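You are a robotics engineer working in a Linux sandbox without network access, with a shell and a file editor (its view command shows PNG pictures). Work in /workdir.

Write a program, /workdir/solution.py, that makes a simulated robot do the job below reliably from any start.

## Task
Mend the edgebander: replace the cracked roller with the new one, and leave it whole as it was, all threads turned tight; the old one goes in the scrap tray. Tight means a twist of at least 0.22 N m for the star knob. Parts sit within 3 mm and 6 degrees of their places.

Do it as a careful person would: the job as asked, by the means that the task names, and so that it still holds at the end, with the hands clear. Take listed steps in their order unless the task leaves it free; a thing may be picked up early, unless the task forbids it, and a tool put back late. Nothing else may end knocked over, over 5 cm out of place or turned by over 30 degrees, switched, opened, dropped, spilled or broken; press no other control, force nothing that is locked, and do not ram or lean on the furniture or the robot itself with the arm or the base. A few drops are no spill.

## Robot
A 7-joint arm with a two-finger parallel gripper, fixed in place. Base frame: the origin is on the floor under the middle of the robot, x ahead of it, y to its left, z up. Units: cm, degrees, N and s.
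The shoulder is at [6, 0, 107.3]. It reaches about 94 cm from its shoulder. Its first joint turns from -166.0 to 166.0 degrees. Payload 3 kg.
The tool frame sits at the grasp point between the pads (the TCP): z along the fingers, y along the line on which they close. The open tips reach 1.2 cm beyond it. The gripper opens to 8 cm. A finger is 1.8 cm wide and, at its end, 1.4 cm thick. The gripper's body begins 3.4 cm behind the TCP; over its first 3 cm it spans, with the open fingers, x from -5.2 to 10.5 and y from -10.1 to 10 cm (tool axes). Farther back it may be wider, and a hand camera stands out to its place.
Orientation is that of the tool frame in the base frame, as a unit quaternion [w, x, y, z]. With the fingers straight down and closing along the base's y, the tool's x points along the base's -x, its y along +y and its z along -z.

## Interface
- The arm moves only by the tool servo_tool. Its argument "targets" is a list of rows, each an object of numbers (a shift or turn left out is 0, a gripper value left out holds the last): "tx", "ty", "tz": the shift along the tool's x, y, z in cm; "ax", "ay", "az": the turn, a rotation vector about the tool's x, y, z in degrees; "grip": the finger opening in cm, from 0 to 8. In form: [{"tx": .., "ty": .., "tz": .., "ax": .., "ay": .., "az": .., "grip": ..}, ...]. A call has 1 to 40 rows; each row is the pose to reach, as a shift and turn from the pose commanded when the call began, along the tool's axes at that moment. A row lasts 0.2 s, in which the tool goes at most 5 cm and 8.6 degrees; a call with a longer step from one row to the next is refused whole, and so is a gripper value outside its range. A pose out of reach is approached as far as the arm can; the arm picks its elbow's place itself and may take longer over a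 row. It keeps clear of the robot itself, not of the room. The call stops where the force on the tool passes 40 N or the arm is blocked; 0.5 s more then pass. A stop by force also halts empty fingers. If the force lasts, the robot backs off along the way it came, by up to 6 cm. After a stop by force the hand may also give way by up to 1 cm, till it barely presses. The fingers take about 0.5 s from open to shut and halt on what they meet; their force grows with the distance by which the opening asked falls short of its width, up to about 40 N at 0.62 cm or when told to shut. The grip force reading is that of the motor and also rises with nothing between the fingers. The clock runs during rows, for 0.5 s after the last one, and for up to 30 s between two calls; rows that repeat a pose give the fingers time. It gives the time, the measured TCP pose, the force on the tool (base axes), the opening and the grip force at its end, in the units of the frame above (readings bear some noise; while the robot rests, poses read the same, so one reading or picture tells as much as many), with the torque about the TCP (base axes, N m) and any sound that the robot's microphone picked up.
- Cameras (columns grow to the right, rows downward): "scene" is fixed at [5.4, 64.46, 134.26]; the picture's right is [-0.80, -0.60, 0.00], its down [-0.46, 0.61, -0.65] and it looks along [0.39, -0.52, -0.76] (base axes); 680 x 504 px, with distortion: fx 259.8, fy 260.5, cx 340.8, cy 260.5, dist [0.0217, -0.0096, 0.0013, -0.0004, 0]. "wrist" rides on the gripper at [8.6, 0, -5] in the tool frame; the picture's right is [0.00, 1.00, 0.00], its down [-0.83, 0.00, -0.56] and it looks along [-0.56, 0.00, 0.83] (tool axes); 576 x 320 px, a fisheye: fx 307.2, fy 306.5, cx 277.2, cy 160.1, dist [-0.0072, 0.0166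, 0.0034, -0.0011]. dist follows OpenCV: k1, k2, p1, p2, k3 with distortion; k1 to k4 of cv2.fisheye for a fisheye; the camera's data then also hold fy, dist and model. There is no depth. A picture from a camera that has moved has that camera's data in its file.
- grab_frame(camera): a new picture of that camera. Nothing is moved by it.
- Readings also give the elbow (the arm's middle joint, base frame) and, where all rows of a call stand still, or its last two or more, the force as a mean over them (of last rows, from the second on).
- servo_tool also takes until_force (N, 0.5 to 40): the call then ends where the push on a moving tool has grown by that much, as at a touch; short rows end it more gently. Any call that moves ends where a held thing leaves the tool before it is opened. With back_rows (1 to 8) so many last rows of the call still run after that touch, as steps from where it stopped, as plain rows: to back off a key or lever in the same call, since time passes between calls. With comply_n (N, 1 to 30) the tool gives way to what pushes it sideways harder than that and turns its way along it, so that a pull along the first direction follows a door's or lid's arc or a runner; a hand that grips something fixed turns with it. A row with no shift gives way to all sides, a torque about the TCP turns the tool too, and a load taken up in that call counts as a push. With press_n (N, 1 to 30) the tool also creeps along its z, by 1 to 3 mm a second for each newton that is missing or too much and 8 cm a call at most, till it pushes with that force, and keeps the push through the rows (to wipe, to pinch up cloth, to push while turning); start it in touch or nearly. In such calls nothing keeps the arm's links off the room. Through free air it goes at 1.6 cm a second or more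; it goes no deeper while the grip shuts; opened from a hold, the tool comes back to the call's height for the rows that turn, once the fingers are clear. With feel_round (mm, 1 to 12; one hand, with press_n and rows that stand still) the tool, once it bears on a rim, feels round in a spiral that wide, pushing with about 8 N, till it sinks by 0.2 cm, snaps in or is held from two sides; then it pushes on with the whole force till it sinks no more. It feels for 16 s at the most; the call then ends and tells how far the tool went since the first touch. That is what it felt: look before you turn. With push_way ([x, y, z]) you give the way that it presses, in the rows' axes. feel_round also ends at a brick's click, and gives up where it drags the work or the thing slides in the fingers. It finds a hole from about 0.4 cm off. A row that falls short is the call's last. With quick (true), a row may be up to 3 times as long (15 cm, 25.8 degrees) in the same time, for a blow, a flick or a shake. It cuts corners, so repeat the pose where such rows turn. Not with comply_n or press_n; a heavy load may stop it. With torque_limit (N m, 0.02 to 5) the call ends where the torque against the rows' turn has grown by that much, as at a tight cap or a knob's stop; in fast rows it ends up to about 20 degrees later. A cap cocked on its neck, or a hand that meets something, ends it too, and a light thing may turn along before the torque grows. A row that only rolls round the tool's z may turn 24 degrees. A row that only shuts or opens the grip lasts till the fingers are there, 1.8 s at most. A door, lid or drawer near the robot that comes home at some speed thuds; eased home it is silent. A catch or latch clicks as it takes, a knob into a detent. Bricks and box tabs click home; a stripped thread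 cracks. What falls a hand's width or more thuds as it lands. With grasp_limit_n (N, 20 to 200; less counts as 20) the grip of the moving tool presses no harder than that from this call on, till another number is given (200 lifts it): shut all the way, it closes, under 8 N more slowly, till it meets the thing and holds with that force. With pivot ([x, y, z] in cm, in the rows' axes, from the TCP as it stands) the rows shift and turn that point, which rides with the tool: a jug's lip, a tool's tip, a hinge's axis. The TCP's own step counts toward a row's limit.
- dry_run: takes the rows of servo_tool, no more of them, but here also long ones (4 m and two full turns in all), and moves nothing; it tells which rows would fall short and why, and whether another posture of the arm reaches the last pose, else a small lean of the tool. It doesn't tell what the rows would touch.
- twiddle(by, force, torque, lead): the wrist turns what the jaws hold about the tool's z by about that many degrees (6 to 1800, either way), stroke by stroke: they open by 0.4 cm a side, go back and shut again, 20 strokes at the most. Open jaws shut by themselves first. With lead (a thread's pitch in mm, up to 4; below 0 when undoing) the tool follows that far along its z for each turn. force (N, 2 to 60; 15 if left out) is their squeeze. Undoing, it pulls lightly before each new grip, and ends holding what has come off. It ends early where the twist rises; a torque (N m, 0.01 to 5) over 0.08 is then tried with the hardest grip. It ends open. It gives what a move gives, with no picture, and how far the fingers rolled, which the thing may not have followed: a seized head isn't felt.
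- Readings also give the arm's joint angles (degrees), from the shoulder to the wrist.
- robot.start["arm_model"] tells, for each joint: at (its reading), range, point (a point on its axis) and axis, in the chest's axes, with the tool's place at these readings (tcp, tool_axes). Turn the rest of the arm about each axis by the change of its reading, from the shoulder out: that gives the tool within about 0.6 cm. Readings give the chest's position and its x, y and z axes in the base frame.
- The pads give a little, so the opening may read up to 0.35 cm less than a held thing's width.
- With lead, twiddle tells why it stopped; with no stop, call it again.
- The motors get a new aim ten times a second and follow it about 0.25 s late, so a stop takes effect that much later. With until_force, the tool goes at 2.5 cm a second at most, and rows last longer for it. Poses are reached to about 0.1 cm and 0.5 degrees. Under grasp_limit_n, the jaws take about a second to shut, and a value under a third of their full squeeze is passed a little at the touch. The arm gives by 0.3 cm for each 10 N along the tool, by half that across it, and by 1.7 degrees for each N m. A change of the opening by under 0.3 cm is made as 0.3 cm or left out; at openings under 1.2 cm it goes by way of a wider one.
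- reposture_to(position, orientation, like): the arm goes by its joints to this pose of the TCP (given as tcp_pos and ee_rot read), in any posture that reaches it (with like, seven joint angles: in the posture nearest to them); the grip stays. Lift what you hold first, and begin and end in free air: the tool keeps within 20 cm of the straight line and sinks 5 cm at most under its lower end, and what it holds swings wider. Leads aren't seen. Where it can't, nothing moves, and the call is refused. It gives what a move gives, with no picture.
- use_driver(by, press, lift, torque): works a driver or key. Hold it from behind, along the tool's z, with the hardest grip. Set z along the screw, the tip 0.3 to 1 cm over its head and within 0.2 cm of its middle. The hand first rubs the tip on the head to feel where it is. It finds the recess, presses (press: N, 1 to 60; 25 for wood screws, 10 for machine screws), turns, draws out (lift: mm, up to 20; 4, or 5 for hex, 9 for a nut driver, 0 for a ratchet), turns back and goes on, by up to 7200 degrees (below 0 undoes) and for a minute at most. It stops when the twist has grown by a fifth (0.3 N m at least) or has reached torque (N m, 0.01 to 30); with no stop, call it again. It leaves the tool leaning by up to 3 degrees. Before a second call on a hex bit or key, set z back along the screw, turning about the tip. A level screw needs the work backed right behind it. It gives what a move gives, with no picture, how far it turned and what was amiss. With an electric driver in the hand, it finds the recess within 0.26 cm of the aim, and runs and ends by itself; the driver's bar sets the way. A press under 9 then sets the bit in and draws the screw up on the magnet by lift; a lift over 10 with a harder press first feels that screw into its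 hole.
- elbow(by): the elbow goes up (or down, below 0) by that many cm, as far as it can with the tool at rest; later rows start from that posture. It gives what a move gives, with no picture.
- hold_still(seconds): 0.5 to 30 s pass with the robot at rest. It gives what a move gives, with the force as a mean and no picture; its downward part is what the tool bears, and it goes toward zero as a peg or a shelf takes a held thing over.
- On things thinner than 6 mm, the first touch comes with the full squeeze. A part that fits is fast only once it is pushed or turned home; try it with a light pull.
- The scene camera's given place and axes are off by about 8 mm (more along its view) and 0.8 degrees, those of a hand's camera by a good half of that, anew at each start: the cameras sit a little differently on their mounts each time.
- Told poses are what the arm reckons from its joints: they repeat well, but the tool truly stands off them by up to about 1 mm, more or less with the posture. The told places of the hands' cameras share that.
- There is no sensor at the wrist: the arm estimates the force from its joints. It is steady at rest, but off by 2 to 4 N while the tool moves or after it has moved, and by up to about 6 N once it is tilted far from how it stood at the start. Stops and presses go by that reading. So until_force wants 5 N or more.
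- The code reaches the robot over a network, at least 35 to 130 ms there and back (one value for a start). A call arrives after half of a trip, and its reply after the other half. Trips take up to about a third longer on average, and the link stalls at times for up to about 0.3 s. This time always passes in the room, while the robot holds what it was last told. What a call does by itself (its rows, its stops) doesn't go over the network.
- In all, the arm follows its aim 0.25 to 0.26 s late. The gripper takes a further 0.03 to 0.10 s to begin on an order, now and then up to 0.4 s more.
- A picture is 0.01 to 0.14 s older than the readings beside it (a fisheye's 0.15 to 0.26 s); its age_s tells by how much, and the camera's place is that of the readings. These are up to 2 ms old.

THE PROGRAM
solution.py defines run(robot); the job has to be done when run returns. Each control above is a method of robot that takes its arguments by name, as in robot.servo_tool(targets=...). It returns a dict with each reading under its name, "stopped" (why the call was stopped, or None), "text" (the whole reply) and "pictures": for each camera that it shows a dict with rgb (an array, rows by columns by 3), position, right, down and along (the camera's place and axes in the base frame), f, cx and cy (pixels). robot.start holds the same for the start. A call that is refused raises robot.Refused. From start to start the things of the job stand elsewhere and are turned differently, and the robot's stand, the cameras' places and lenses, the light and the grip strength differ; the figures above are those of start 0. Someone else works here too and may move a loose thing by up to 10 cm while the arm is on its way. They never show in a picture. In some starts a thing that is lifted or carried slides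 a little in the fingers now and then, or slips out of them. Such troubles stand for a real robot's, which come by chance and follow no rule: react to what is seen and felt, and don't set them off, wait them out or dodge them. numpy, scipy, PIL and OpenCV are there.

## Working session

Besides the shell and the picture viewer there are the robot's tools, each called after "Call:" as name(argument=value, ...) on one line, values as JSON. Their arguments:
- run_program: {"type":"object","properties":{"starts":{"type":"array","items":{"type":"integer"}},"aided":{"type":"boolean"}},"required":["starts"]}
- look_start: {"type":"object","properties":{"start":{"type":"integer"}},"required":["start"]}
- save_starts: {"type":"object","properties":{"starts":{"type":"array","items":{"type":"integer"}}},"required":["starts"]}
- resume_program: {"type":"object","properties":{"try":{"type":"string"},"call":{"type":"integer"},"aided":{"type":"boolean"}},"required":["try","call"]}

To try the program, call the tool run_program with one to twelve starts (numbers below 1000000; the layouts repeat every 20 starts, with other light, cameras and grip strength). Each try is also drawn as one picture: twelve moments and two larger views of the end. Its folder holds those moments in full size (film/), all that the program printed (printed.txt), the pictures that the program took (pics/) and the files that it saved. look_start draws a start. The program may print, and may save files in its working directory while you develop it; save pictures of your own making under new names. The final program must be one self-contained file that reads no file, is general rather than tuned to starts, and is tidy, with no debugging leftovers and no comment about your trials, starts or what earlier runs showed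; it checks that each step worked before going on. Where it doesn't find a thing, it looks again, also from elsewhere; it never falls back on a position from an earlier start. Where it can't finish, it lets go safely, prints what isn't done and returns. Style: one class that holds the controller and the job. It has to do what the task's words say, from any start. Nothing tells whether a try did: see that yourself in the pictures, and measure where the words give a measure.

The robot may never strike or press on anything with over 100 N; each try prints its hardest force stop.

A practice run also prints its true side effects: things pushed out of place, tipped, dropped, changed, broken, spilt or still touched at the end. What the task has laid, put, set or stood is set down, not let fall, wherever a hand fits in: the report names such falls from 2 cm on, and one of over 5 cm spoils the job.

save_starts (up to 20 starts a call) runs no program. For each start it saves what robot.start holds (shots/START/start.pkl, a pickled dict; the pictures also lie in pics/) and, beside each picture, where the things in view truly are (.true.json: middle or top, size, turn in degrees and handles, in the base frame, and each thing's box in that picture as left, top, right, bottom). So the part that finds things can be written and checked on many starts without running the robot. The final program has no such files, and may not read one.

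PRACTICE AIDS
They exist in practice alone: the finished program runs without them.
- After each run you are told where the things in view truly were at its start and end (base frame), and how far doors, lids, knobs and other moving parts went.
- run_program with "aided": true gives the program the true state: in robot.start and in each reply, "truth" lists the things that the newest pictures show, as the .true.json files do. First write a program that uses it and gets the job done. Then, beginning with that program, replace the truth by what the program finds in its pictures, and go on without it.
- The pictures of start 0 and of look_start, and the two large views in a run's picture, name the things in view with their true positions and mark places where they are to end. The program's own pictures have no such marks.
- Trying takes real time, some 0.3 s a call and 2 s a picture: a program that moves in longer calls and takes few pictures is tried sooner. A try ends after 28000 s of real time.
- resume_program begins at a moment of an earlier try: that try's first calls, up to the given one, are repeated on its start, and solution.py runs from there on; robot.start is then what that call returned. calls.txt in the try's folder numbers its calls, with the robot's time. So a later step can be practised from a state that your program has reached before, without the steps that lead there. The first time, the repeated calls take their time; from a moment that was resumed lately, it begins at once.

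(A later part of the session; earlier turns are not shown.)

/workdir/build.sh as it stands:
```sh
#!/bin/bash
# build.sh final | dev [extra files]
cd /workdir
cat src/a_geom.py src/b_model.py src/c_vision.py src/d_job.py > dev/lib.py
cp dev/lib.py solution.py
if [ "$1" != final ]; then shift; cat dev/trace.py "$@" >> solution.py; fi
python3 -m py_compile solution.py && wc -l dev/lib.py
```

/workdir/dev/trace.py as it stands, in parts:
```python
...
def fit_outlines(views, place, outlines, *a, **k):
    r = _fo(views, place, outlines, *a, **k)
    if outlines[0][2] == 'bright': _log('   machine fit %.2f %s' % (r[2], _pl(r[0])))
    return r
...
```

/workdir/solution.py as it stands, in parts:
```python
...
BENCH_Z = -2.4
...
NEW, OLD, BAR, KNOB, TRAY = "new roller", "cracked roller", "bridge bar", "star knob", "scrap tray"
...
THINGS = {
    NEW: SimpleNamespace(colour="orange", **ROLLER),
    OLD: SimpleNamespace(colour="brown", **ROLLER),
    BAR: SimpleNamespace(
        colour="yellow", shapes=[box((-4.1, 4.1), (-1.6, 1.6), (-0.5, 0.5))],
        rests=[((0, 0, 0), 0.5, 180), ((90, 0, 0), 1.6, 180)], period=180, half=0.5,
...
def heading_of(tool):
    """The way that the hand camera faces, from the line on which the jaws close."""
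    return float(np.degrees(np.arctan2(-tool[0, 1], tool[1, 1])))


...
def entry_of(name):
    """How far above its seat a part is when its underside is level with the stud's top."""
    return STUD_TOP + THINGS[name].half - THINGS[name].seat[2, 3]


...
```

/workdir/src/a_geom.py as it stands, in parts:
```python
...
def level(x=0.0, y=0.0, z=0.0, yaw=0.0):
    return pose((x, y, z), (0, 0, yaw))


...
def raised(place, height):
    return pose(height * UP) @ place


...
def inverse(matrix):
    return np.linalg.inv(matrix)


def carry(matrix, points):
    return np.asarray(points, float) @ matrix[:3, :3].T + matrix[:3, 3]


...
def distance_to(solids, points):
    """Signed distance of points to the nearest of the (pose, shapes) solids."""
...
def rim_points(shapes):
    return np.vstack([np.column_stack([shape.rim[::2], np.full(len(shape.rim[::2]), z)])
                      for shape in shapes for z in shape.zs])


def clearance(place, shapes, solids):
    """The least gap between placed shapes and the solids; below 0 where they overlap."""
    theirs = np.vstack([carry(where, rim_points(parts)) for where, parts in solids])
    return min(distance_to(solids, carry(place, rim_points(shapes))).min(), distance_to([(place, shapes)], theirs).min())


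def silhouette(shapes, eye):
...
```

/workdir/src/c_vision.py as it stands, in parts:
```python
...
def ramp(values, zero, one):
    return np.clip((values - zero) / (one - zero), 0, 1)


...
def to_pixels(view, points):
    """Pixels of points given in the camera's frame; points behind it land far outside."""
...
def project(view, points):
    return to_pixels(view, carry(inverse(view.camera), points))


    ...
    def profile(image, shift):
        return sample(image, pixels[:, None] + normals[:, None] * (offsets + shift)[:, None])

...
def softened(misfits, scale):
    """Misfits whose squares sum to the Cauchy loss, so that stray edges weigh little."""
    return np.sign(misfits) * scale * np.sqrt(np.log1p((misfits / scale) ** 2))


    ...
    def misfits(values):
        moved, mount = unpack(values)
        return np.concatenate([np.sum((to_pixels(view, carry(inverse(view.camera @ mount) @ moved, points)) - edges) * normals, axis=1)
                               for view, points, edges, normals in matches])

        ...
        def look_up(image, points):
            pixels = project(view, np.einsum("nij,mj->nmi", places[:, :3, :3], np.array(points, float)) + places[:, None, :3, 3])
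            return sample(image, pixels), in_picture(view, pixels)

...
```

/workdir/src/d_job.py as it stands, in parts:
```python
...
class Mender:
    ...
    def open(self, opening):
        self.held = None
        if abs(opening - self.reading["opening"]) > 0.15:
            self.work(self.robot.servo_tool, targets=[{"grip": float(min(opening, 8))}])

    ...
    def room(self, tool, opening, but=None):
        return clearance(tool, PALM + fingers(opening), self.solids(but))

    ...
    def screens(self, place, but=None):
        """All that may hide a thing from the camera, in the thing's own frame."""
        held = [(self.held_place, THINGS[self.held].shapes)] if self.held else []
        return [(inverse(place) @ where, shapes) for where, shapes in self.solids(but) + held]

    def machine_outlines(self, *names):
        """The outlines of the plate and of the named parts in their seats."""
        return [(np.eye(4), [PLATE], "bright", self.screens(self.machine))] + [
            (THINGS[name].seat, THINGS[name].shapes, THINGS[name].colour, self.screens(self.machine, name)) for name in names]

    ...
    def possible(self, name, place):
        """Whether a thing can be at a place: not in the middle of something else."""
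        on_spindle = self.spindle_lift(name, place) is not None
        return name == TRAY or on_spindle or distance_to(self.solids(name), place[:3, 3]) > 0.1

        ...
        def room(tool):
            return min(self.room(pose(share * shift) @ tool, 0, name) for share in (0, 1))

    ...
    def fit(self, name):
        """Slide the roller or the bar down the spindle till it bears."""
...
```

```bash
cd /workdir && cat src/c_vision.py
```

```text
# ---------------------------------------------------------------- pictures

def ramp(values, zero, one):
    return np.clip((values - zero) / (one - zero), 0, 1)


def make_view(picture, hand=None):
    """A picture with its camera's pose and maps of how well each pixel fits each colour."""
    rgb = cv2.GaussianBlur(picture["rgb"].astype(np.float32), (0, 0), 0.6)
    logs = np.log(rgb + 2)
    warm, gold = logs[..., 0] - logs[..., 1], logs[..., 1] - logs[..., 2]
    pale = (np.abs(warm - 0.15) < 0.22) & (np.abs(gold - 0.12) < 0.2) & (rgb.min(axis=2) > 35) & (rgb.max(axis=2) < 250)
    if pale.sum() < 100:
        pale = np.ones_like(pale)
    warm, gold = warm - np.median(warm[pale]), gold - np.median(gold[pale])
    light = rgb[..., 1] / np.median(rgb[..., 1][pale])
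    grey = ramp(np.hypot(warm, gold), 0.3, 0.17)
    colours = {
        "yellow": ramp(gold - 1.5 * np.maximum(warm, 0.15), 0.15, 0.45) * ramp(warm, -0.1, 0.05),
        "orange": ramp(warm, 0.33, 0.47) * ramp(gold, 0.35, 0.6),
        "red": ramp(warm, 0.35, 0.6) * ramp(gold - 0.3 * warm, 0.25, 0.1),
        "brown": ramp(warm + gold, 0.15, 0.35) * ramp(warm - gold, 0.35, 0.15) * ramp(warm, 0.55, 0.45) * ramp(gold, 1.1, 0.9),
        "black": ramp(np.hypot(warm, gold), 0.45, 0.3) * ramp(light, 0.85, 0.25),
        "grey": grey * ramp(light, 0.45, 0.65),
    }
    camera = np.eye(4)
    camera[:3, :3] = Rotation.from_matrix(np.column_stack([picture[k] for k in ("right", "down", "along")])).as_matrix()
    camera[:3, 3] = picture["position"]
    return SimpleNamespace(rgb=rgb, light=light, colours=colours, camera=camera, hand=hand or [],
                           fisheye=picture["model"] == "fisheye", dist=np.asarray(picture["dist"], float),
                           focal=np.array([picture["f"], picture["fy"]]), centre=np.array([picture["cx"], picture["cy"]]))


def to_pixels(view, points):
    """Pixels of points given in the camera's frame; points behind it land far outside."""
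    k = view.dist
    flat = points[..., :2] / np.maximum(points[..., 2:], 1e-3)
    r = np.linalg.norm(flat, axis=-1, keepdims=True) + 1e-9
    if view.fisheye:
        angle = np.arctan(r)
        flat = flat / r * angle * np.polyval([*k[3::-1], 1], angle ** 2)
    else:
        x, y, r2 = flat[..., :1], flat[..., 1:], np.minimum(r * r, 3.5)
        flat = flat * np.polyval([k[4], k[1], k[0], 1], r2) + np.concatenate(
            [2 * k[2] * x * y + k[3] * (r2 + 2 * x * x), k[2] * (r2 + 2 * y * y) + 2 * k[3] * x * y], axis=-1)
    return flat * view.focal + view.centre


def project(view, points):
    return to_pixels(view, carry(inverse(view.camera), points))


def on_plane(view, pixels, z):
    """Where the rays through these pixels meet the level plane at height z."""
    matrix = np.array([[view.focal[0], 0, view.centre[0]], [0, view.focal[1], view.centre[1]], [0, 0, 1]])
    undistort = cv2.fisheye.undistortPoints if view.fisheye else cv2.undistortPoints
    flat = undistort(np.asarray(pixels, float).reshape(-1, 1, 2), matrix, view.dist).reshape(-1, 2)
    rays = np.column_stack([flat, np.ones(len(flat))]) @ view.camera[:3, :3].T
    return view.camera[:3, 3] + rays * (z - view.camera[2, 3]) / np.minimum(rays[:, 2:], -1e-3)


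def in_picture(view, pixels, margin=0.0):
    size = np.array(view.light.shape[::-1])
    return np.all((pixels >= margin) & (pixels <= size - 1 - margin), axis=-1)


def sample(image, pixels):
    """Bilinear samples of an image at an array of pixels."""
    limit = np.array(image.shape[1::-1]) - 1.001
    pixels = np.clip(pixels, 0, limit)
    x, y = pixels[..., 0].astype(int), pixels[..., 1].astype(int)
    a, b = pixels[..., 0] - x, pixels[..., 1] - y
    if image.ndim == 3:
        a, b = a[..., None], b[..., None]
    return (image[y, x] * (1 - a) + image[y, x + 1] * a) * (1 - b) + (image[y + 1, x] * (1 - a) + image[y + 1, x + 1] * a) * b


def in_sight(view, points, solids, margin=0.1):
    """Which points lie in the picture with neither a solid nor a finger in front of them."""
    offsets = view.camera[:3, 3] - points
    steps = np.arange(0.5, 14, 0.3)[:, None]
    clear = distance_to(solids, points[:, None] + unit(offsets)[:, None] * steps).min(axis=1, initial=9) > margin
    if view.hand:
        near = view.camera[:3, 3] - unit(offsets)[:, None] * np.arange(6, 14, 0.3)[:, None]
        clear &= distance_to(view.hand, near).min(axis=1, initial=9) > 0.15
    return clear & in_picture(view, project(view, points), 4)


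def find_edges(view, place, shapes, colour, solids, reach):
    """Outline points of a placed shape and where the picture shows them, within `reach` pixels.

    Returns points in the shape's frame, edge pixels, edge normals and how many were sought.
    """
    local, tangents, outward = silhouette(shapes, carry(inverse(place), view.camera[:3, 3]))
    keep = in_sight(view, carry(place, local), solids)
    local, tangents, outward = local[keep], tangents[keep], outward[keep]
    pixels, along, out = (project(view, carry(place, local + step)) for step in (0, 0.01 * tangents, 0.01 * outward))
    normals = unit(along - pixels)[:, ::-1] * (1, -1)
    normals *= np.sign(np.sum(normals * (out - pixels), axis=1, keepdims=True))
    offsets = np.arange(-reach, reach + 0.01, 0.5)

    def profile(image, shift):
        return sample(image, pixels[:, None] + normals[:, None] * (offsets + shift)[:, None])

    if colour == "bright":
        strength = np.maximum(profile(view.rgb, -1) - profile(view.rgb, 1), 0).mean(axis=2)
        score = strength * profile(view.colours["grey"], -2.5) * (profile(view.light, -4) > 1.08 * profile(view.light, 3))
    elif colour == "black":
        strength = np.maximum(profile(view.rgb, 1) - profile(view.rgb, -1), 0).max(axis=2)
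        ratio = profile(view.rgb, -2.5).sum(axis=2) / (profile(view.rgb, 2.5).sum(axis=2) + 1)
        score = 4 * np.sqrt(strength) * ramp(ratio, 0.9, 0.55) * ramp(profile(view.colours[colour], -2.5), 0.1, 0.6)
    else:
        strength = np.linalg.norm(profile(view.rgb, -1) - profile(view.rgb, 1), axis=2)
        change = profile(view.colours[colour], -2.5) - profile(view.colours[colour], 2.5)
        score = np.sqrt(strength) * np.maximum(change - 0.3, 0) * 4
    peaks = (strength[:, 1:-1] >= strength[:, :-2]) & (strength[:, 1:-1] > strength[:, 2:])
    score = score[:, 1:-1] * peaks * (1 - 0.5 * (offsets[1:-1] / reach) ** 2)
    best, rows = score.argmax(axis=1), np.arange(len(local))
    before, peak, after = (strength[rows, best + shift] for shift in range(3))
    found = offsets[best + 1] + 0.25 * (after - before) / np.maximum(2 * peak - before - after, 1e-6)
    edges = pixels + normals * found[:, None]
    good = (score[rows, best] > 2.5) & in_picture(view, edges, 2)
    return local[good], edges[good], normals[good], len(local)


def softened(misfits, scale):
    """Misfits whose squares sum to the Cauchy loss, so that stray edges weigh little."""
    return np.sign(misfits) * scale * np.sqrt(np.log1p((misfits / scale) ** 2))


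def fit_outlines(views, place, outlines, freedom, reaches, axes=None, mount_freedom=np.zeros(6)):
    """Move a thing, and if allowed the camera on its mount, till its outlines match the views.

    `outlines` lists (pose in the thing, shape, colour, solids in the thing's frame that may
    hide it). `freedom` gives the expected error of its shift and turn along `axes`.
    Returns the pose, the mount's correction and the share of the outline that matches.
    """
    spread = np.concatenate([freedom, mount_freedom])
    free = np.flatnonzero(spread)
    pivot = pose(place[:3, 3])
    if axes is not None:
        pivot[:3, :3] = axes[:3, :3]
    rest = inverse(pivot) @ place

    def unpack(values):
        full = np.zeros(12)
        full[free] = values * spread[free]
        return pivot @ pose(full[:3], full[3:6]) @ rest, pose(full[6:9], full[9:])

    def misfits(values):
        moved, mount = unpack(values)
        return np.concatenate([np.sum((to_pixels(view, carry(inverse(view.camera @ mount) @ moved, points)) - edges) * normals, axis=1)
                               for view, points, edges, normals in matches])

    values, match = np.zeros(len(free)), 0.0
    for reach in reaches:
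        moved, mount = unpack(values)
        matches, sought = [], 0
        for view in views:
            corrected = SimpleNamespace(**{**vars(view), "camera": view.camera @ mount})
            for offset, shapes, colour, solids in outlines:
                solids = [(moved @ where, parts) for where, parts in solids]
                points, edges, normals, count = find_edges(corrected, moved @ offset, shapes, colour, solids, reach)
                matches.append((view, carry(offset, points), edges, normals))
                sought += count
        found = sum(len(points) for _, points, _, _ in matches)
        if found < 12:
            return moved, mount, 0.0
        scale, prior = max(0.4, reach / 6), 0.5 * np.sqrt(max(found / 30, 1))
        values = least_squares(lambda v: np.concatenate([softened(misfits(v), scale), prior * v]), values, max_nfev=30).x
        match = np.sum(np.abs(misfits(values)) < 1.5) / max(sought, 50)
    return (*unpack(values), match)


def cover(view, solids):
    """The pixels that the solids cover."""
    mask = np.zeros(view.light.shape, np.uint8)
    for place, shapes in solids:
        for shape in shapes:
            pixels = np.clip(project(view, carry(place, rim_points([shape]))), -2000, 2000)
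            cv2.fillConvexPoly(mask, cv2.convexHull(np.round(pixels * 4).astype(np.int32)), 1, shift=2)
    return mask > 0


def blobs(mask, least):
    """The connected patches of a mask as (patch, middle), largest first."""
    count, labels, stats, middles = cv2.connectedComponentsWithStats(mask.astype(np.uint8))
    order = sorted(range(1, count), key=lambda i: -stats[i, cv2.CC_STAT_AREA])
    return [(labels == i, middles[i]) for i in order[:25] if stats[i, cv2.CC_STAT_AREA] >= least]


def spot_machine(view, plate_z):
    """The machine's rough pose, from the colours of bar, knob, coil and plate, and a score up to 1."""
    ring = np.array([(np.cos(a), np.sin(a), 0) for a in np.arange(8) * np.pi / 4])
    marks = [("yellow", [(x, y, 5.7) for x in (3.2, 4, 6) for y in (-1, 1)]),
             ("black", ring + (0, 0, 7.6)),
             ("brown", ring * 3 + (5.5, 12.3, 2.9))]
    inside = np.array([(-7, y, 0) for y in range(-10, 17, 4)] + [(x, -10, 0) for x in (-4, 3, 6.5)], float)
    outside = np.array([(-11, y, BENCH_Z) for y in range(-10, 17, 4)] + [(x, -15, BENCH_Z) for x in (-4, 3, 6.5)], float)
    best = (0.0, None)
    for _, middle in blobs(view.colours["yellow"] > 0.5, 5):
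        seed = on_plane(view, middle, plate_z + 5.5)[0]
        if np.linalg.norm(seed[:2]) > 110:
            continue
        places = np.array([level(seed[0], seed[1], plate_z, yaw) @ level(-back, side)
                           for yaw in range(0, 360, 3) for back in (2.5, 3.3, 4.1, 4.9) for side in (-0.7, 0, 0.7)])

        def look_up(image, points):
            pixels = project(view, np.einsum("nij,mj->nmi", places[:, :3, :3], np.array(points, float)) + places[:, None, :3, 3])
            return sample(image, pixels), in_picture(view, pixels)

        shares = [np.where(seen, value, 0.3).mean(axis=1) for value, seen in (look_up(view.colours[c], p) for c, p in marks)]
        (plate, seen), (bench, also_seen) = look_up(view.light, inside), look_up(view.light, outside)
        contrast = ramp(plate / (bench + 0.01), 1.0, 1.2) * look_up(view.colours["grey"], inside)[0]
        shares.append(np.where(seen & also_seen, contrast, 0.3).mean(axis=1))
        scores = np.prod(shares, axis=0) ** 0.25
        if scores.max() > best[0]:
            best = (float(scores.max()), places[scores.argmax()])
    return best


def guesses(view, thing, supports, hidden):
    """Poses at which a thing would cover a patch of its colour, as (overlap, pose), best first.

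    `supports` lists (height, test of a point) for the surfaces that it may lie on.
    """
    found = []
    for threshold in (0.3, 0.55, 0.8) if thing.colour == "black" else (0.5,):
        mask = ((view.colours[thing.colour] > threshold) & ~hidden).astype(np.uint8)
        mask = cv2.morphologyEx(cv2.morphologyEx(mask, cv2.MORPH_CLOSE, np.ones((3, 3))), cv2.MORPH_OPEN, np.ones((3, 3)))
        for patch, middle in blobs(mask, 30):
            contour = max(cv2.findContours(patch.astype(np.uint8), cv2.RETR_EXTERNAL, cv2.CHAIN_APPROX_SIMPLE)[0], key=len)
            patch = cv2.fillConvexPoly(np.zeros_like(mask), cv2.convexHull(contour), 1) > 0
            middle = np.argwhere(patch).mean(axis=0)[::-1]
            for floor, bears in supports:
                for turn, height, period in thing.rests:
                    centre = on_plane(view, middle, floor + height)[0]
                    if not bears(centre):
                        continue
                    tried = []
                    for yaw in np.arange(0, max(period, 1), 20 if period > 180 else 10):
                        place = level(*centre, yaw) @ pose(turn=turn)
                        covered = cover(view, [(place, thing.shapes)]) & ~hidden
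                        if not 0.4 < patch.sum() / (covered.sum() + 1) < 1.8:
                            break
                        shift = centre - on_plane(view, np.argwhere(covered).mean(axis=0)[::-1], floor + height)[0]
                        place = pose(shift) @ place
                        covered = cover(view, [(place, thing.shapes)]) & ~hidden
                        tried.append((np.sum(covered & patch) / np.sum(covered | patch), place))
                    if tried:
                        found.append(max(tried, key=lambda guess: guess[0]))
    return sorted(found, key=lambda guess: -guess[0])
```

```bash
cd /workdir && sed -n 1,330p src/d_job.py
```

```text
# ---------------------------------------------------------------- the controller and the job

class Setback(Exception):
    """A step did not work out; it is begun afresh from what can be seen."""


class OutOfReach(Setback):
    """The arm went as far as it can and fell short."""


class Mender:
    """Moves the arm, keeps track of the things and does the job."""

    def __init__(self, robot):
        self.robot = robot
        self.reading = robot.start
        self.mount = np.eye(4)      # correction of the hand camera's told pose
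        self.machine = None
        self.places = {}            # where the things were last seen
        self.held = None            # the name of the thing in the hand
        self.hold = None            # its pose in the tool's frame
        self.failed_grasps = []     # poses of the tool at which a grasp went wrong

    # ------------------------------------------------------------ moving

    @property
    def tool(self):
        turn = Rotation.from_quat(np.roll(self.reading["ee_rot"], -1))
        return pose(self.reading["tcp_pos"], turn.as_rotvec(degrees=True))

    @property
    def held_place(self):
        return self.tool @ self.hold

    def work(self, control, **arguments):
        """Work one of the robot's controls and keep its readings; True if nothing stopped it."""
        self.reading = control(**arguments)
        if self.held and self.reading["opening"] < 1.5:
            name, self.places[self.held], self.held = self.held, self.held_place, None
            raise Setback(f"the {name} slipped out of the fingers")
        return not self.reading["stopped"]

    def rows(self, steps, **options):
        through = self.work(self.robot.servo_tool, targets=as_rows(steps), **options)
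        if through and "out of reach" in self.reading["text"]:
            raise OutOfReach("the arm does not reach")
        return through

    def reaches(self, goal):
        """Whether the arm gets to a pose; which way round the wrist turns is left to `travel`."""
        shift = inverse(self.tool) @ goal
        verdict = self.robot.dry_run(targets=as_rows([[*shift[:3, 3], *turn_of(shift)]]))["text"]
        return self.roll_at(goal)[1] > 15 and ("fall short" not in verdict or "joint 7" in verdict)

    def move(self, goal, speed, **options):
        """Take the tool straight to a pose, eased unless it feels its way; True if it got there."""
        shift = inverse(self.tool) @ goal
        way, turn = shift[:3, 3], turn_of(shift)
        count = int(min(max(np.linalg.norm(way) / speed, np.linalg.norm(turn) / 26) / 0.2 + 1, 39))
        shares = np.append(np.arange(1, count + 1) / count, 1)
        if "until_force" not in options:
            shares = shares ** 2 * (3 - 2 * shares)
        return self.rows(np.outer(shares, [*way, *turn]), **options)

    def go(self, goal, speed=14.0, **options):
        if not self.move(goal, speed, **options):
            raise Setback(f"the hand did not get through ({self.reading['stopped']})")

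    def settle(self, goal):
        """Work off what is left between the tool and a pose that it has nearly reached."""
        for _ in range(3):
            if apart(self.tool, goal) > 0.04 or np.linalg.norm(turn_of(inverse(self.tool) @ goal)) > 0.4:
                self.go(goal, 2.0)

    def feel(self, height, force=6.0, speed=0.75):
        """Creep up or down till something pushes back; True if it did."""
        return not self.move(raised(self.tool, height), speed, until_force=force)

    def open(self, opening):
        self.held = None
        if abs(opening - self.reading["opening"]) > 0.15:
            self.work(self.robot.servo_tool, targets=[{"grip": float(min(opening, 8))}])

    def shut(self, name):
        """Close the jaws on a thing, gently where they are to meet it."""
        width, before = THINGS[name].width, self.reading["opening"]
        steps = np.arange(min(before - 0.35, width + 0.35), width - 0.8, -0.35)
        if not self.work(self.robot.servo_tool, targets=[{"grip": float(grip)} for grip in [*steps, 0]]):
            self.work(self.robot.servo_tool, targets=[{"grip": 0}])
        if abs(self.reading["opening"] - width) > 0.65:
            self.open(before)
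            raise Setback(f"the fingers missed the {name}")

    def roll_at(self, tool):
        """Roughly what the last joint reads with the tool at a pose, and how far that is from its stops."""
        low, high = self.robot.start["arm_model"]["range"][-1]
        off_middle = wrap(azimuth_of(tool) - heading_of(tool) - (low + high) / 2)
        return (low + high) / 2 + off_middle, (high - low) / 2 - abs(off_middle)

    def solids(self, but=None):
        things = [(place, TRAY_WALLS if name == TRAY else THINGS[name].shapes)
                  for name, place in self.places.items() if name != but]
        return [(self.machine, [BENCH, BASE, *FITTINGS]), *things]

    def room(self, tool, opening, but=None):
        return clearance(tool, PALM + fingers(opening), self.solids(but))

    def lifted_clear(self, tool):
        """A pose, raised as far as the hand and what it holds need to pass over everything."""
        if self.machine is None:
            return tool
        if not self.held:
            tool = raised(tool, max(self.machine[2, 3] + OVERHEAD - tool[2, 3], 0))
        while self.room(tool, self.reading["opening"]) < 1.0 or (
                self.held and clearance(tool @ self.hold, THINGS[self.held].shapes, self.solids()) < 1.5):
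            tool = raised(tool, 0.4)
        return tool

    def travel(self, goal, opening=None):
        """Go up, across and down to a pose, turning the wrist the way that it can go."""
        start, speed = self.tool, 7.0 if self.held else 14.0
        rough = azimuth_of(goal) - azimuth_of(start) - self.roll_at(goal)[0] + self.reading["joint angles"][-1]
        swing = rough + wrap(heading_of(goal) - heading_of(start) - rough)
        way, lean = goal[:3, 3] - start[:3, 3], turn_of(inverse(spun(start, swing)) @ goal)

        def on_route(share):
            tool = pose(share * way) @ spun(start, share * swing) @ pose(turn=share * lean)
            return raised(tool, height - tool[2, 3])

        height, effort = max(start[2, 3], goal[2, 3]), np.linalg.norm(way[:2]) + (abs(swing) + np.linalg.norm(lean)) / 10
        for share in np.linspace(0, 1, int(effort / 1.5) + 2):
            height = self.lifted_clear(on_route(share))[2, 3]
        if height > start[2, 3] + 0.15:
            self.go(on_route(0), speed / 2, **({"until_force": 15} if self.held else {}))
        if opening is not None:
            self.open(opening)
        beyond = self.machine is not None and np.any((inverse(self.machine) @ goal)[:2, 3] > FREE_UP_TO + 2)
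        guard = {"until_force": 10} if beyond else {}
        if effort > 0.3:
            for share in np.linspace(0, 1, int(abs(swing) / (150 if np.linalg.norm(lean) < 5 else 45)) + 2)[1:]:
                self.go(on_route(share), speed, **guard)
        if self.machine is not None and goal[2, 3] < min(height - 0.15, self.machine[2, 3] + OVERHEAD - 0.5):
            self.go(goal, 2.5, until_force=10)
        elif goal[2, 3] < height - 0.15:
            self.go(goal, speed / 2)

    # ------------------------------------------------------------ seeing

    def look(self, camera="wrist"):
        picture = self.robot.grab_frame(camera=camera)["pictures"][camera]
        if camera != "wrist":
            return make_view(picture)
        view = make_view(picture, [(self.tool, fingers(self.reading["opening"]))])
        view.camera = view.camera @ self.mount
        return view

    def look_from(self, x, y, z, yaw=0.0):
        """A picture with the hand at a place in the machine's frame, or as near to it as it may go."""
        with suppress(OutOfReach):
            self.travel(self.machine @ level(*np.minimum((x, y), FREE_UP_TO), z, yaw) @ DOWN, 8.0)
        return self.look()

    def look_over(self, place, aside=0.0):
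        x, y, z = (inverse(self.machine) @ place)[:3, 3]
        return self.look_from(x, y + aside, max(z + 8, OVERHEAD))

    def screens(self, place, but=None):
        """All that may hide a thing from the camera, in the thing's own frame."""
        held = [(self.held_place, THINGS[self.held].shapes)] if self.held else []
        return [(inverse(place) @ where, shapes) for where, shapes in self.solids(but) + held]

    def machine_outlines(self, *names):
        """The outlines of the plate and of the named parts in their seats."""
        return [(np.eye(4), [PLATE], "bright", self.screens(self.machine))] + [
            (THINGS[name].seat, THINGS[name].shapes, THINGS[name].colour, self.screens(self.machine, name)) for name in names]

    def set_machine(self, place):
        self.machine = place
        self.places = {name: place @ THINGS[name].seat for name in (OLD, BAR, KNOB)}

    def sight_machine(self):
        """Get the hand camera over the machine, looking around for it if need be."""
        plate_z = USUAL_BENCH_HEIGHT - BENCH_Z
        home = pose(self.robot.start["tcp_pos"]) @ DOWN
        for azimuth in (0, 35, -35, 70, -70):
            self.machine = None
            self.travel(level(yaw=azimuth) @ home, 8.0)
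            for camera in ("scene", "wrist"):
                score, place = spot_machine(self.look(camera), plate_z)
                if score > 0.55:
                    self.travel(place @ level(-3, 0, 25) @ DOWN)
                    view = self.look()
                    score, place = spot_machine(view, plate_z)
                if score > 0.55:
                    self.set_machine(place)
                    place, _, match = fit_outlines([view], place, self.machine_outlines(BAR), [2, 2, 0.5, 0, 0, 5], (20, 12, 6, 3))
                    if match > 0.35:
                        return self.set_machine(place)
        raise Setback("the edgebander is nowhere to be seen")

    def survey(self):
        """Measure the machine's pose and the hand camera's mount together, the height by a touch."""
        self.mount = np.eye(4)
        self.sight_machine()
        views = [self.look_from(*place) for place in SURVEY_POSES]
        outlines = self.machine_outlines(BAR, KNOB)
        place, _, match = fit_outlines(views, self.machine, outlines, [1, 1, 2, 0, 0, 3], (20, 14, 8, 4),
                                       mount_freedom=[0.4, 0.4, 0, 0.6, 0.6, 0.6])
        if match < 0.5:
            raise Setback("the edgebander does not look as it should")
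        touch = THINGS[KNOB].seat[2, 3] + THINGS[KNOB].half + TIP
        self.open(0)
        self.go(place @ level(z=touch + 2) @ DOWN)
        if not self.feel(-4, speed=0.55):
            raise Setback("the fingers did not feel the star knob")
        place[2, 3] = self.tool[2, 3] - touch
        self.go(raised(self.tool, 2))
        place, self.mount, match = fit_outlines(views, place, outlines, [1, 1, 0, 0, 0, 3], (20, 14, 8, 4, 3, 2.5),
                                                mount_freedom=[0.4, 0.4, 0.6, 0.6, 0.6, 0.6])
        if match < 0.5:
            raise Setback("the edgebander does not look as it should")
        self.set_machine(place)

    def spindle_lift(self, name, place):
        """How far above its seat a part sits on the spindle; None if it is not on the spindle."""
        if name == TRAY:
            return None
        shift = (inverse(self.machine) @ place)[:3, 3] - THINGS[name].seat[:3, 3]
        return shift[2] if np.linalg.norm(shift[:2]) < 0.6 and shift[2] > -0.6 else None

    def in_tray(self, point):
        return TRAY in self.places and bool(np.all(np.abs(carry(inverse(self.places[TRAY]), point)[:2]) < TRAY_INSIDE))

    def guess(self, name, view):
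        """Likely poses of a loose thing in a view, best first."""
        def on_plate(point):
            return distance_to([(self.machine, [BASE])], np.append(point[:2], z - 1)) < 0

        def on_bench(point):
            ours = distance_to([(self.machine, [WORKPLACE])], point) < 0
            return ours and not on_plate(point) and (name == TRAY or not self.in_tray(point))

        z = self.machine[2, 3]
        supports = [(z + BENCH_Z, on_bench)]
        if name != TRAY:
            supports += [(z, on_plate), (z + BENCH_Z + THINGS[TRAY].half + TRAY_FLOOR, self.in_tray)]
        hidden = cover(view, view.hand + [(self.machine, COIL)])
        return [place for overlap, place in guesses(view, THINGS[name], supports, hidden) if overlap > 0.45]

    def measure(self, name, views, start, freedom=None):
        """Fit a thing to views, by default as it rests; gives how well it matches and its pose."""
        thing = THINGS[name]
        if freedom is None:
            yaw = 0 if thing.period == 0 and lean_of(name, start) < 5 else 10
            freedom = [1, 1, 0.03, 0, 0, yaw] if self.spindle_lift(name, start) is None else [0.04, 0.1, 0.4, 0, 0, yaw]
        outline = (np.eye(4), thing.shapes, thing.colour, self.screens(start, name))
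        place, _, match = fit_outlines(views, start, [outline], freedom, (14, 8, 4, 3), level(yaw=heading_of(self.tool)))
        return match, place

    def possible(self, name, place):
        """Whether a thing can be at a place: not in the middle of something else."""
        on_spindle = self.spindle_lift(name, place) is not None
        return name == TRAY or on_spindle or distance_to(self.solids(name), place[:3, 3]) > 0.1

    def recognise(self, name, views):
        """Find a thing in near views, lying, leaning or on the spindle, and note its pose; True if it is there."""
        thing = THINGS[name]
        starts = [place for view in views for place in self.guess(name, view)[:4]]
        if name != TRAY:
            starts += [self.machine @ thing.seat @ level(z=lift, yaw=yaw)
                       for lift in np.arange(0, entry_of(name) + 0.4, 0.6) for yaw in ((0, 20, 40) if name == KNOB else (0,))]
        fits = sorted((self.measure(name, views, start) for start in starts), key=lambda fit: -fit[0])
        if fits and fits[0][0] < 0.75 and name != TRAY:
            leaning = [self.measure(name, views, place, [1, 1, 1, 15, 15, 15]) for _, place in fits[:4]]
            fits += [(match - 0.15, place) for match, place in leaning]
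        match, place = max((fit for fit in fits if self.possible(name, fit[1])), key=lambda fit: fit[0], default=(0, None))
        there = match > (0.4 if name == TRAY else 0.55)
        if there:
            self.places[name] = place
        return there

    def still_there(self, name, view, enough):
        """Measure a thing where it is thought to be; True if it has not moved."""
        match, place = self.measure(name, [view], self.places[name])
        there = match > enough and apart(place, self.places[name]) < 0.6
        if there:
            self.places[name] = place
        return there

    def inspect(self, name, rough):
        """Look from two sides at a place where a thing may be; True if it is there or close by."""
        for _ in range(3):
            if not self.recognise(name, [self.look_over(rough, aside) for aside in (-4, 4)]):
                return False
            if apart(rough, self.places[name]) < 5:
                return True
            rough = self.places[name]
        return False

    def find(self, name):
        """Look for a thing where it was last, then from the lookouts; gives its pose."""
        if name in self.places:
            if self.still_there(name, self.look_over(self.places[name]), 0.5 if name == TRAY else 0.75):
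                return self.places[name]
            if self.inspect(name, self.places.pop(name)):
                return self.places[name]
        tried = []
        for lookout in LOOKOUTS:
            for rough in self.guess(name, self.look_from(*lookout))[:3] + self.guess(name, self.look("scene"))[:2]:
                if all(apart(rough, other) > 3 for other in tried):
                    tried.append(rough)
                    if self.inspect(name, rough):
                        return self.places[name]
        self.places.pop(name, None)
        raise Setback(f"the {name} is nowhere to be seen")

    def measure_hold(self, view):
        """See how the held thing sits in the fingers; it mostly slides along them."""
        thing = THINGS[self.held]
        place, _, match = fit_outlines([view], self.held_place, [(np.eye(4), thing.shapes, thing.colour, [])],
                                       [0.02, 0.1, 0.4, 0, 0, 2 if thing.period else 0], (24, 14, 8, 4, 3), self.tool)
        if match < 0.45:
            raise Setback(f"the {self.held} sits askew in the fingers")
        self.hold = inverse(self.tool) @ place
        return match

    # ------------------------------------------------------------ handling

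    def grasps(self, name, place):
        """Ways to take a thing with the jaws closing level, as (cost, pose of the tool)."""
```

```bash
cd /workdir && sed -n '331,$p' src/d_job.py
```

```text
        thing, axis, front = THINGS[name], place[:3, 2], yaw_of(self.machine)
        lying = name != BAR and abs(axis[2]) < 0.99
        if name == BAR:
            yaws = [(yaw_of(place) + turn, 0) for turn in (0, 180)]
        elif lying:
            yaws = [(np.degrees(np.arctan2(axis[1], axis[0])) + turn, 0) for turn in (0, 180)]
        elif name == KNOB:
            yaws = [(yaw_of(place) + turn, 0.0 if turn % 60 else 0.25) for turn in range(0, 360, 30)]
            yaws += [(front + turn, 1.0) for turn in range(0, 360, 90)]
        else:
            yaws = [(front + turn, 0) for turn in range(0, 360, 15)]
        offsets = (0, -2, 2, -3.2, 3.2) if name == BAR else (0,)
        for (yaw, cost), pitch, offset in product(yaws, (0, -15, 15, -30, 30, 40, 50), offsets):
            tool = level(*carry(place, (offset, 0, 0)), yaw) @ pitched(pitch) @ DOWN
            if lying:
                tool[:3, 3] += 0.3 * UP + axis * (0.25 if name == KNOB else -1.4 * tool[:3, 2] @ axis)
            else:
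                tool[2, 3] += thing.grip * abs(axis[2]) ** 2 + min(abs(pitch), 30) / 120
            askew = lean_of(name, inverse(tool @ DOWN) @ place) + 8 * abs(offset)
            to_rear = max(-tool[:3, 2] @ self.machine[:3, 0], 0)
            failures = sum(apart(tool, other) < 1 and np.linalg.norm(turn_of(inverse(other) @ tool)) < 10
                           for other in self.failed_grasps)
            yield cost + abs(wrap(yaw - front)) / 300 + askew / 30 + 0.3 * (askew > 3) + to_rear + failures, tool

    def plan_grasp(self, name, place):
        """The grasp that suits best and leaves the hand room: its worth, the tool in the thing's frame, the opening."""
        best, width = (-np.inf, None, None), THINGS[name].width
        for cost, tool in sorted(self.grasps(name, place), key=lambda grasp: grasp[0]):
            for spare in (2.0, 1.0):
                if 0.5 - cost > best[0]:
                    room = min(self.room(raised(tool, 0.3), width + gap, name) for gap in (spare, 0))
                    worth = min(room, 0.5) - cost - (2 - spare) / 10
                    if room > 0.2 and worth > best[0] and self.reaches(tool):
                        best = (worth, inverse(place) @ tool, width + spare)
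        return best

    def draw_clear(self, name):
        """Draw a thing that the fingers cannot get round towards the open, with their shut tips on its top."""
        shapes, place, solids = THINGS[name].shapes, self.places[name], self.solids(name)
        heights = carry(place, rim_points(shapes))[:, 2]
        foot, top = (np.append(place[:2, 3], z) for z in (heights.min(), heights.max()))

        def promise(shift):
            free = min(clearance(raised(pose(share * shift) @ place, 0.4), shapes, solids) for share in (0.5, 1))
            borne = distance_to(solids, foot + 1.3 * shift) < 0.4
            worth = self.plan_grasp(name, pose(shift) @ place)[0] if free > 0.1 else -np.inf
            return max(worth, -6) + 5 * min(free, 0.2) + 2 * borne

        def room(tool):
            return min(self.room(pose(share * shift) @ tool, 0, name) for share in (0, 1))

        front = yaw_of(self.machine)
        shift = max((level(yaw=front + turn)[:3, 0] * way for turn in range(0, 360, 45) for way in (1.8, 3.5)), key=promise)
        tools = [level(*top, front + turn) @ pitched(pitch) @ DOWN @ level(z=-TIP)
                 for pitch in (0, 15, -15, 30, 45) for turn in (0, 30, -30, 60, -60, 90, -90)]
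        tool = next((tool for tool in tools if room(tool) > 0.3 and self.reaches(tool)), None)
        if tool is None:
            raise Setback(f"the fingers have no room at the {name}")
        self.travel(raised(tool, 1.5), 0.0)
        if self.feel(-3):
            self.move(pose(shift) @ self.tool, 1.5, press_n=8, push_way=(-self.tool[2, :3]).tolist())
        self.go(raised(self.tool, 3), 5)

    def turn_knob(self, by, torque):
        """Turn the knob on its thread with the fingers around it; gives the robot's report."""
        if self.held:
            self.places[KNOB], self.held = self.held_place, None
        self.shut(KNOB)
        self.work(self.robot.twiddle, by=by, lead=float(np.sign(by) * THREAD_PITCH_MM), torque=torque)
        return self.reading["text"]

    def take_knob(self):
        """Grip the knob again after turning it."""
        self.shut(KNOB)
        self.held = KNOB
        del self.places[KNOB]

    def knob_is_fast(self):
        """Try the gripped knob with a light pull; if it is loose, it comes along."""
        gripped = self.tool
        fast = self.feel(0.7, 7)
        if fast:
            self.go(gripped, 1.0)
        return fast

    def grip(self, name, grasp, opening):
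        """Go down to a thing, looking at it on the way, and close the jaws on it."""
        loose = self.spindle_lift(name, self.places[name]) is None
        self.failed_grasps.append(self.places[name] @ grasp)
        self.travel(raised(self.places[name] @ grasp, 5.5), opening)
        for height, speed in ((2.5, 2.5), (0, 1.5)):
            if not self.still_there(name, self.look(), 0.45) and loose:
                raise Setback(f"the {name} is no longer where it was")
            self.go(raised(self.places[name] @ grasp, height), speed, until_force=8)
        self.settle(self.places[name] @ grasp)
        self.shut(name)
        self.failed_grasps.pop()
        self.held, self.hold = name, inverse(self.tool) @ self.places.pop(name)
        self.hold[1, 3] = 0
        if name != KNOB and tilt_of(DOWN @ self.hold) > 90:
            self.hold = self.hold @ pose(turn=(180, 0, 0))

    def pick(self, name):
        """Find a thing, take it, unscrew it if need be and lift it free."""
        lift = self.spindle_lift(name, self.find(name))
        _, grasp, opening = self.plan_grasp(name, self.places[name])
        if grasp is None:
            self.draw_clear(name)
            raise Setback(f"the {name} lay too close to something")
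        self.grip(name, grasp, opening)
        if name == KNOB and lift is not None and (lift < 0.3 or self.knob_is_fast()):
            if not any("come off" in self.turn_knob(-1080, UNDOING_NM) for _ in range(6)):
                raise Setback("the star knob does not come off")
            self.take_knob()
        way = 1.0 if lift is None else entry_of(name) + 1.0 - self.spindle_height()
        if not self.move(raised(self.tool, way), 2.5, until_force=15):
            self.release()
            raise Setback(f"the {name} is stuck")

    def spindle_height(self):
        """How far the held part is above its seat."""
        return self.held_place[2, 3] - self.machine[2, 3] - THINGS[self.held].seat[2, 3]

    def pick_square(self, name):
        """Pick a part so that it hangs upright in the upright hand, standing it up first if need be."""
        for _ in range(5):
            self.pick(name)
            if lean_of(name, DOWN @ self.hold) < 3 and abs(self.hold[0, 3]) < 1:
                return
            self.park()
        raise Setback(f"the {name} does not stand up")

    def release(self):
        """Open the jaws a little and draw back upwards."""
        self.places[self.held] = self.held_place
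        self.open(self.reading["opening"] + 1.2)
        self.go(raised(self.tool, 3), 5)

    def set_down(self, place):
        """Lower the held thing onto its place, let go of it and draw back."""
        name = self.held
        self.travel(raised(place, 1.5) @ inverse(self.hold))
        if not self.feel(-2.3):
            raise Setback(f"the {name} found nothing to stand on")
        self.release()
        self.places[name][2, 3] = place[2, 3]

    def set_down_here(self):
        if any(self.feel(-6, speed=1.0) for _ in range(4)):
            self.release()

    def park(self):
        """Set the held thing down on the plate, as upright as it goes, where it and the hand have most room."""
        thing, solids = THINGS[self.held], self.solids()
        axis = DOWN[:3, :3] @ self.hold[:3, 2]
        upright = wrap(-np.degrees(np.arctan2(axis[0], axis[2])) - 10, 360 if self.held == KNOB else 180) + 10
        choices = []
        for pitch in {float(np.clip(upright, -limit, limit)) for limit in (15, 30, 40, 50)}:
            for yaw in (0, 20, -20) if abs(pitch) < 20 else (0, 45, -45, 90, -90, 135):
                turned = level(yaw=yaw_of(self.machine) + yaw) @ pitched(pitch) @ DOWN @ self.hold
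                turned[:3, 3] = 0
                lean = lean_of(self.held, turned)
                foot = thing.half if lean < 8 else -carry(turned, rim_points(thing.shapes))[:, 2].min()
                for x, y in PARKING:
                    place = pose(carry(self.machine, (x, y, foot))) @ turned
                    tool = place @ inverse(self.hold)
                    gap = min(self.room(raised(tool, 0.3), thing.width + 1.4), clearance(raised(place, 0.5), thing.shapes, solids))
                    alone = min(apart(place, other) for other in [self.machine, *self.places.values()])
                    to_rear = max(-tool[:3, 2] @ self.machine[:3, 0], 0)
                    worth = 10 * min(gap, 0.45) + min(alone, 9) / 10 - lean / 20 - abs(yaw) / 200 - 3 * to_rear
                    choices.append((worth, place))
        for _, place in sorted(choices, key=lambda choice: -choice[0]):
            if self.reaches(raised(place, -0.8) @ inverse(self.hold)):
                return self.set_down(place)
        raise Setback(f"there is no place for the {self.held}")

    def facing(self, place):
        """A place for the held thing, turned as its shape allows to bring the camera to the machine's front."""
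        turn = wrap(yaw_of(self.machine) - heading_of(place @ inverse(self.hold)))
        return spun(place, turn - (wrap(turn, 180) if self.held == BAR else 0))

    def feel_round(self):
        self.rows(np.zeros((2, 6)), press_n=10, feel_round=4)

    def thread_onto_spindle(self):
        """Bring the held part over the spindle, aim by a picture of both and get the stud into its hole."""
        entry = entry_of(self.held)
        seat = self.facing(self.machine @ THINGS[self.held].seat)
        self.travel(raised(seat, entry + 1.7) @ inverse(self.hold))
        view = self.look()
        self.measure_hold(view)
        machine, _, match = fit_outlines([view], self.machine, self.machine_outlines(), [0.1, 0.1, 0, 0, 0, 0], (6, 4, 3))
        if match > 0.4:
            seat = machine @ inverse(self.machine) @ seat
        self.settle(raised(seat, entry + 0.6) @ inverse(self.hold))
        if self.feel(-1.4, 7, 0.5) and self.spindle_height() > entry - 0.15:
            self.feel_round()

    # ------------------------------------------------------------ the steps

    def take_off(self, name):
        """Take a part off the spindle and park it on the plate."""
        self.pick(name)
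        self.park()
        if self.spindle_lift(name, self.find(name)) is not None:
            raise Setback(f"the {name} is still on the spindle")

    def scrap_old_roller(self):
        """Stand the cracked roller in the tray, unless it is seen to be there."""
        for _ in range(3):
            self.find(TRAY)
            if self.in_tray(self.find(OLD)[:3, 3]) and self.places[OLD][2, 3] < self.places[TRAY][2, 3] + 1.7:
                return
            self.pick_square(OLD)
            place = self.facing(raised(self.places[TRAY], TRAY_FLOOR + THINGS[OLD].half))
            short_of_it = pose(10 * unit((self.held_place - place)[:3, 3] * (1, 1, 0))) @ raised(place, 3.6)
            self.travel(self.lifted_clear(short_of_it @ inverse(self.hold)))
            self.travel(raised(place, 3.6) @ inverse(self.hold))
            if not self.still_there(TRAY, self.look(), 0.25):
                raise Setback("the scrap tray is no longer where it was")
            self.set_down(place)
        raise Setback("the cracked roller is not in the scrap tray")

    def seated(self, name):
        """Look whether a part is in its seat."""
        lift = self.spindle_lift(name, self.find(name))
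        return lift is not None and abs(lift) < 0.3

    def fit(self, name):
        """Slide the roller or the bar down the spindle till it bears."""
        self.pick_square(name)
        self.thread_onto_spindle()
        for _ in range(5):
            before = self.spindle_height()
            self.feel(-before - 0.3, 8, 1.0)
            if self.spindle_height() < 0.7:
                break
            if before - self.spindle_height() < 0.15:
                self.feel_round()
        else:
            raise Setback(f"the {name} does not go down the spindle")
        self.release()
        if not self.seated(name):
            raise Setback(f"the {name} is not in its seat")

    def fasten_knob(self):
        """Start the knob on its thread, try it with a pull and turn it tight."""
        self.pick_square(KNOB)
        self.thread_onto_spindle()
        self.turn_knob(360, TIGHT_NM)
        self.take_knob()
        if not self.knob_is_fast():
            raise Setback("the star knob has not caught the thread")
        tight = any("rose to the torque" in self.turn_knob(1080, TIGHT_NM) for _ in range(5))
        self.places[KNOB] = self.machine @ THINGS[KNOB].seat
        if not (self.seated(KNOB) and tight):
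            raise Setback("the star knob is not tight in its seat")

    def attempt(self, label, step, *arguments):
        """Run a step; True if it worked."""
        try:
            step(*arguments)
        except (Setback, self.robot.Refused, ValueError) as trouble:
            print(f"Setback in the step '{label}': {trouble}.")
            return False
        return True

    def let_go(self):
        """Set down what is held, on the plate or else where it is, and take the empty hand up."""
        for way_out in (self.park, self.set_down_here, self.release):
            if self.held:
                self.attempt("let go", way_out)
        self.attempt("draw back", self.go, self.lifted_clear(raised(self.tool, 2)), 5)

    def mend(self):
        steps = [("find the edgebander", self.survey),
                 ("find the new roller", self.find, NEW),
                 ("find the scrap tray", self.find, TRAY),
                 ("take off the star knob", self.take_off, KNOB),
                 ("take off the bridge bar", self.take_off, BAR),
                 ("put the cracked roller in the scrap tray", self.scrap_old_roller),
                 ("fit the new roller", self.fit, NEW),
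                 ("fit the bridge bar", self.fit, BAR),
                 ("screw the star knob tight", self.fasten_knob),
                 ("see that the cracked roller is still in the tray", self.scrap_old_roller)]
        for index, step in enumerate(steps):
            for _ in range(ATTEMPTS):
                if self.attempt(*step):
                    break
                self.let_go()
            else:
                print("Not done: " + "; ".join(label for label, *_ in steps[index:]) + ".")
                return
        self.let_go()
        print("The edgebander is mended.")


def run(robot):
    Mender(robot).mend()
```

```bash
cd /workdir && cp solution.py /tmp/before.py && python3 - <<'EOF'
import re
def sub(path, pairs):
    s = open(path).read()
    for a, b in pairs:
        assert s.count(a) == 1, (path, a, s.count(a))
        s = s.replace(a, b)
    open(path, "w").write(s)

sub("src/a_geom.py", [
("""    return min(distance_to(solids, carry(place, rim_points(shapes))).min(), distance_to([(place, shapes)], theirs).min())
""", """    return min(distance_to(solids, carry(place, rim_points(shapes))).min(),
               distance_to([(place, shapes)], theirs).min())
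"""),
])
sub("src/c_vision.py", [
("""        "brown": ramp(warm + gold, 0.15, 0.35) * ramp(warm - gold, 0.35, 0.15) * ramp(warm, 0.55, 0.45) * ramp(gold, 1.1, 0.9),
""", """        "brown": (ramp(warm + gold, 0.15, 0.35) * ramp(warm - gold, 0.35, 0.15)
                  * ramp(warm, 0.55, 0.45) * ramp(gold, 1.1, 0.9)),
"""),
("""                           focal=np.array([picture["f"], picture["fy"]]), centre=np.array([picture["cx"], picture["cy"]]))
""", """                           focal=np.array([picture["f"], picture["fy"]]),
                           centre=np.array([picture["cx"], picture["cy"]]))
"""),
("""    return (image[y, x] * (1 - a) + image[y, x + 1] * a) * (1 - b) + (image[y + 1, x] * (1 - a) + image[y + 1, x + 1] * a) * b
""", """    return ((image[y, x] * (1 - a) + image[y, x + 1] * a) * (1 - b)
            + (image[y + 1, x] * (1 - a) + image[y + 1, x + 1] * a) * b)
"""),
("""        score = strength * profile(view.colours["grey"], -2.5) * (profile(view.light, -4) > 1.08 * profile(view.light, 3))
""", """        brighter = profile(view.light, -4) > 1.08 * profile(view.light, 3)
        score = strength * profile(view.colours["grey"], -2.5) * brighter
"""),
("""        return np.concatenate([np.sum((to_pixels(view, carry(inverse(view.camera @ mount) @ moved, points)) - edges) * normals, axis=1)
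                               for view, points, edges, normals in matches])
""", """        return np.concatenate([
            np.sum((to_pixels(view, carry(inverse(view.camera @ mount) @ moved, points)) - edges) * normals, axis=1)
            for view, points, edges, normals in matches])
"""),
("""        values = least_squares(lambda v: np.concatenate([softened(misfits(v), scale), prior * v]), values, max_nfev=30).x
""", """        values = least_squares(lambda v: np.concatenate([softened(misfits(v), scale), prior * v]),
                               values, max_nfev=30).x
"""),
("""    outside = np.array([(-11, y, BENCH_Z) for y in range(-10, 17, 4)] + [(x, -15, BENCH_Z) for x in (-4, 3, 6.5)], float)
""", """    outside = np.array([(-11, y, BENCH_Z) for y in range(-10, 17, 4)] + [(x, -15, BENCH_Z) for x in (-4, 3, 6.5)])
"""),
("""            pixels = project(view, np.einsum("nij,mj->nmi", places[:, :3, :3], np.array(points, float)) + places[:, None, :3, 3])
""", """            turned = np.einsum("nij,mj->nmi", places[:, :3, :3], np.array(points, float))
            pixels = project(view, turned + places[:, None, :3, 3])
"""),
("""        shares = [np.where(seen, value, 0.3).mean(axis=1) for value, seen in (look_up(view.colours[c], p) for c, p in marks)]
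""", """        shares = [np.where(seen, value, 0.3).mean(axis=1)
                  for value, seen in (look_up(view.colours[colour], points) for colour, points in marks)]
"""),
("""        mask = cv2.morphologyEx(cv2.morphologyEx(mask, cv2.MORPH_CLOSE, np.ones((3, 3))), cv2.MORPH_OPEN, np.ones((3, 3)))
""", """        for cleaning in (cv2.MORPH_CLOSE, cv2.MORPH_OPEN):
            mask = cv2.morphologyEx(mask, cleaning, np.ones((3, 3)))
"""),
("""            contour = max(cv2.findContours(patch.astype(np.uint8), cv2.RETR_EXTERNAL, cv2.CHAIN_APPROX_SIMPLE)[0], key=len)
            patch = cv2.fillConvexPoly(np.zeros_like(mask), cv2.convexHull(contour), 1) > 0
""", """            contours = cv2.findContours(patch.astype(np.uint8), cv2.RETR_EXTERNAL, cv2.CHAIN_APPROX_SIMPLE)[0]
            patch = cv2.fillConvexPoly(np.zeros_like(mask), cv2.convexHull(max(contours, key=len)), 1) > 0
"""),
])
sub("src/d_job.py", [
("""        height, effort = max(start[2, 3], goal[2, 3]), np.linalg.norm(way[:2]) + (abs(swing) + np.linalg.norm(lean)) / 10
""", """        height = max(start[2, 3], goal[2, 3])
        effort = np.linalg.norm(way[:2]) + (abs(swing) + np.linalg.norm(lean)) / 10
"""),
("""            (THINGS[name].seat, THINGS[name].shapes, THINGS[name].colour, self.screens(self.machine, name)) for name in names]
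""", """            (THINGS[name].seat, THINGS[name].shapes, THINGS[name].colour, self.screens(self.machine, name))
            for name in names]
"""),
("""                    place, _, match = fit_outlines([view], place, self.machine_outlines(BAR), [2, 2, 0.5, 0, 0, 5], (20, 12, 6, 3))
""", """                    place, _, match = fit_outlines([view], place, self.machine_outlines(BAR),
                                                   [2, 2, 0.5, 0, 0, 5], (20, 12, 6, 3))
"""),
("""        place, _, match = fit_outlines(views, start, [outline], freedom, (14, 8, 4, 3), level(yaw=heading_of(self.tool)))
""", """        axes = level(yaw=heading_of(self.tool))
        place, _, match = fit_outlines(views, start, [outline], freedom, (14, 8, 4, 3), axes)
"""),
("""            starts += [self.machine @ thing.seat @ level(z=lift, yaw=yaw)
                       for lift in np.arange(0, entry_of(name) + 0.4, 0.6) for yaw in ((0, 20, 40) if name == KNOB else (0,))]
""", """            starts += [self.machine @ thing.seat @ level(z=lift, yaw=yaw)
                       for lift in np.arange(0, entry_of(name) + 0.4, 0.6)
                       for yaw in ((0, 20, 40) if name == KNOB else (0,))]
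"""),
("""        match, place = max((fit for fit in fits if self.possible(name, fit[1])), key=lambda fit: fit[0], default=(0, None))
""", """        fits = [(match, place) for match, place in fits if self.possible(name, place)]
        match, place = max(fits, key=lambda fit: fit[0], default=(0, None))
"""),
("""        shift = max((level(yaw=front + turn)[:3, 0] * way for turn in range(0, 360, 45) for way in (1.8, 3.5)), key=promise)
""", """        shifts = [level(yaw=front + turn)[:3, 0] * way for turn in range(0, 360, 45) for way in (1.8, 3.5)]
        shift = max(shifts, key=promise)
"""),
("""                    gap = min(self.room(raised(tool, 0.3), thing.width + 1.4), clearance(raised(place, 0.5), thing.shapes, solids))
""", """                    gap = min(self.room(raised(tool, 0.3), thing.width + 1.4),
                              clearance(raised(place, 0.5), thing.shapes, solids))
"""),
("""        machine, _, match = fit_outlines([view], self.machine, self.machine_outlines(), [0.1, 0.1, 0, 0, 0, 0], (6, 4, 3))
""", """        machine, _, match = fit_outlines([view], self.machine, self.machine_outlines(),
                                         [0.1, 0.1, 0, 0, 0, 0], (6, 4, 3))
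"""),
("""        self.hold = inverse(self.tool) @ place
        return match
""", """        self.hold = inverse(self.tool) @ place
"""),
])
EOF
grep -n "measure_hold" src/*.py dev/trace.py dev/inject*.py; ./build.sh final; awk 'length>120 {print FILENAME": "FNR": "length}' src/*.py; python3 -m pyflakes solution.py 2>&1 | head; md5sum solution.py
```

```text
src/d_job.py:323:    def measure_hold(self, view):
src/d_job.py:528:        self.measure_hold(view)
dev/trace.py:81:_trace('measure_hold', lambda s, a, r: '%.2f %s' % (r, _hp(s.hold)))
1146 dev/lib.py
python3.13: No module named pyflakes
9c4bfc64923f9711d0ad916d75630fa1  solution.py
```

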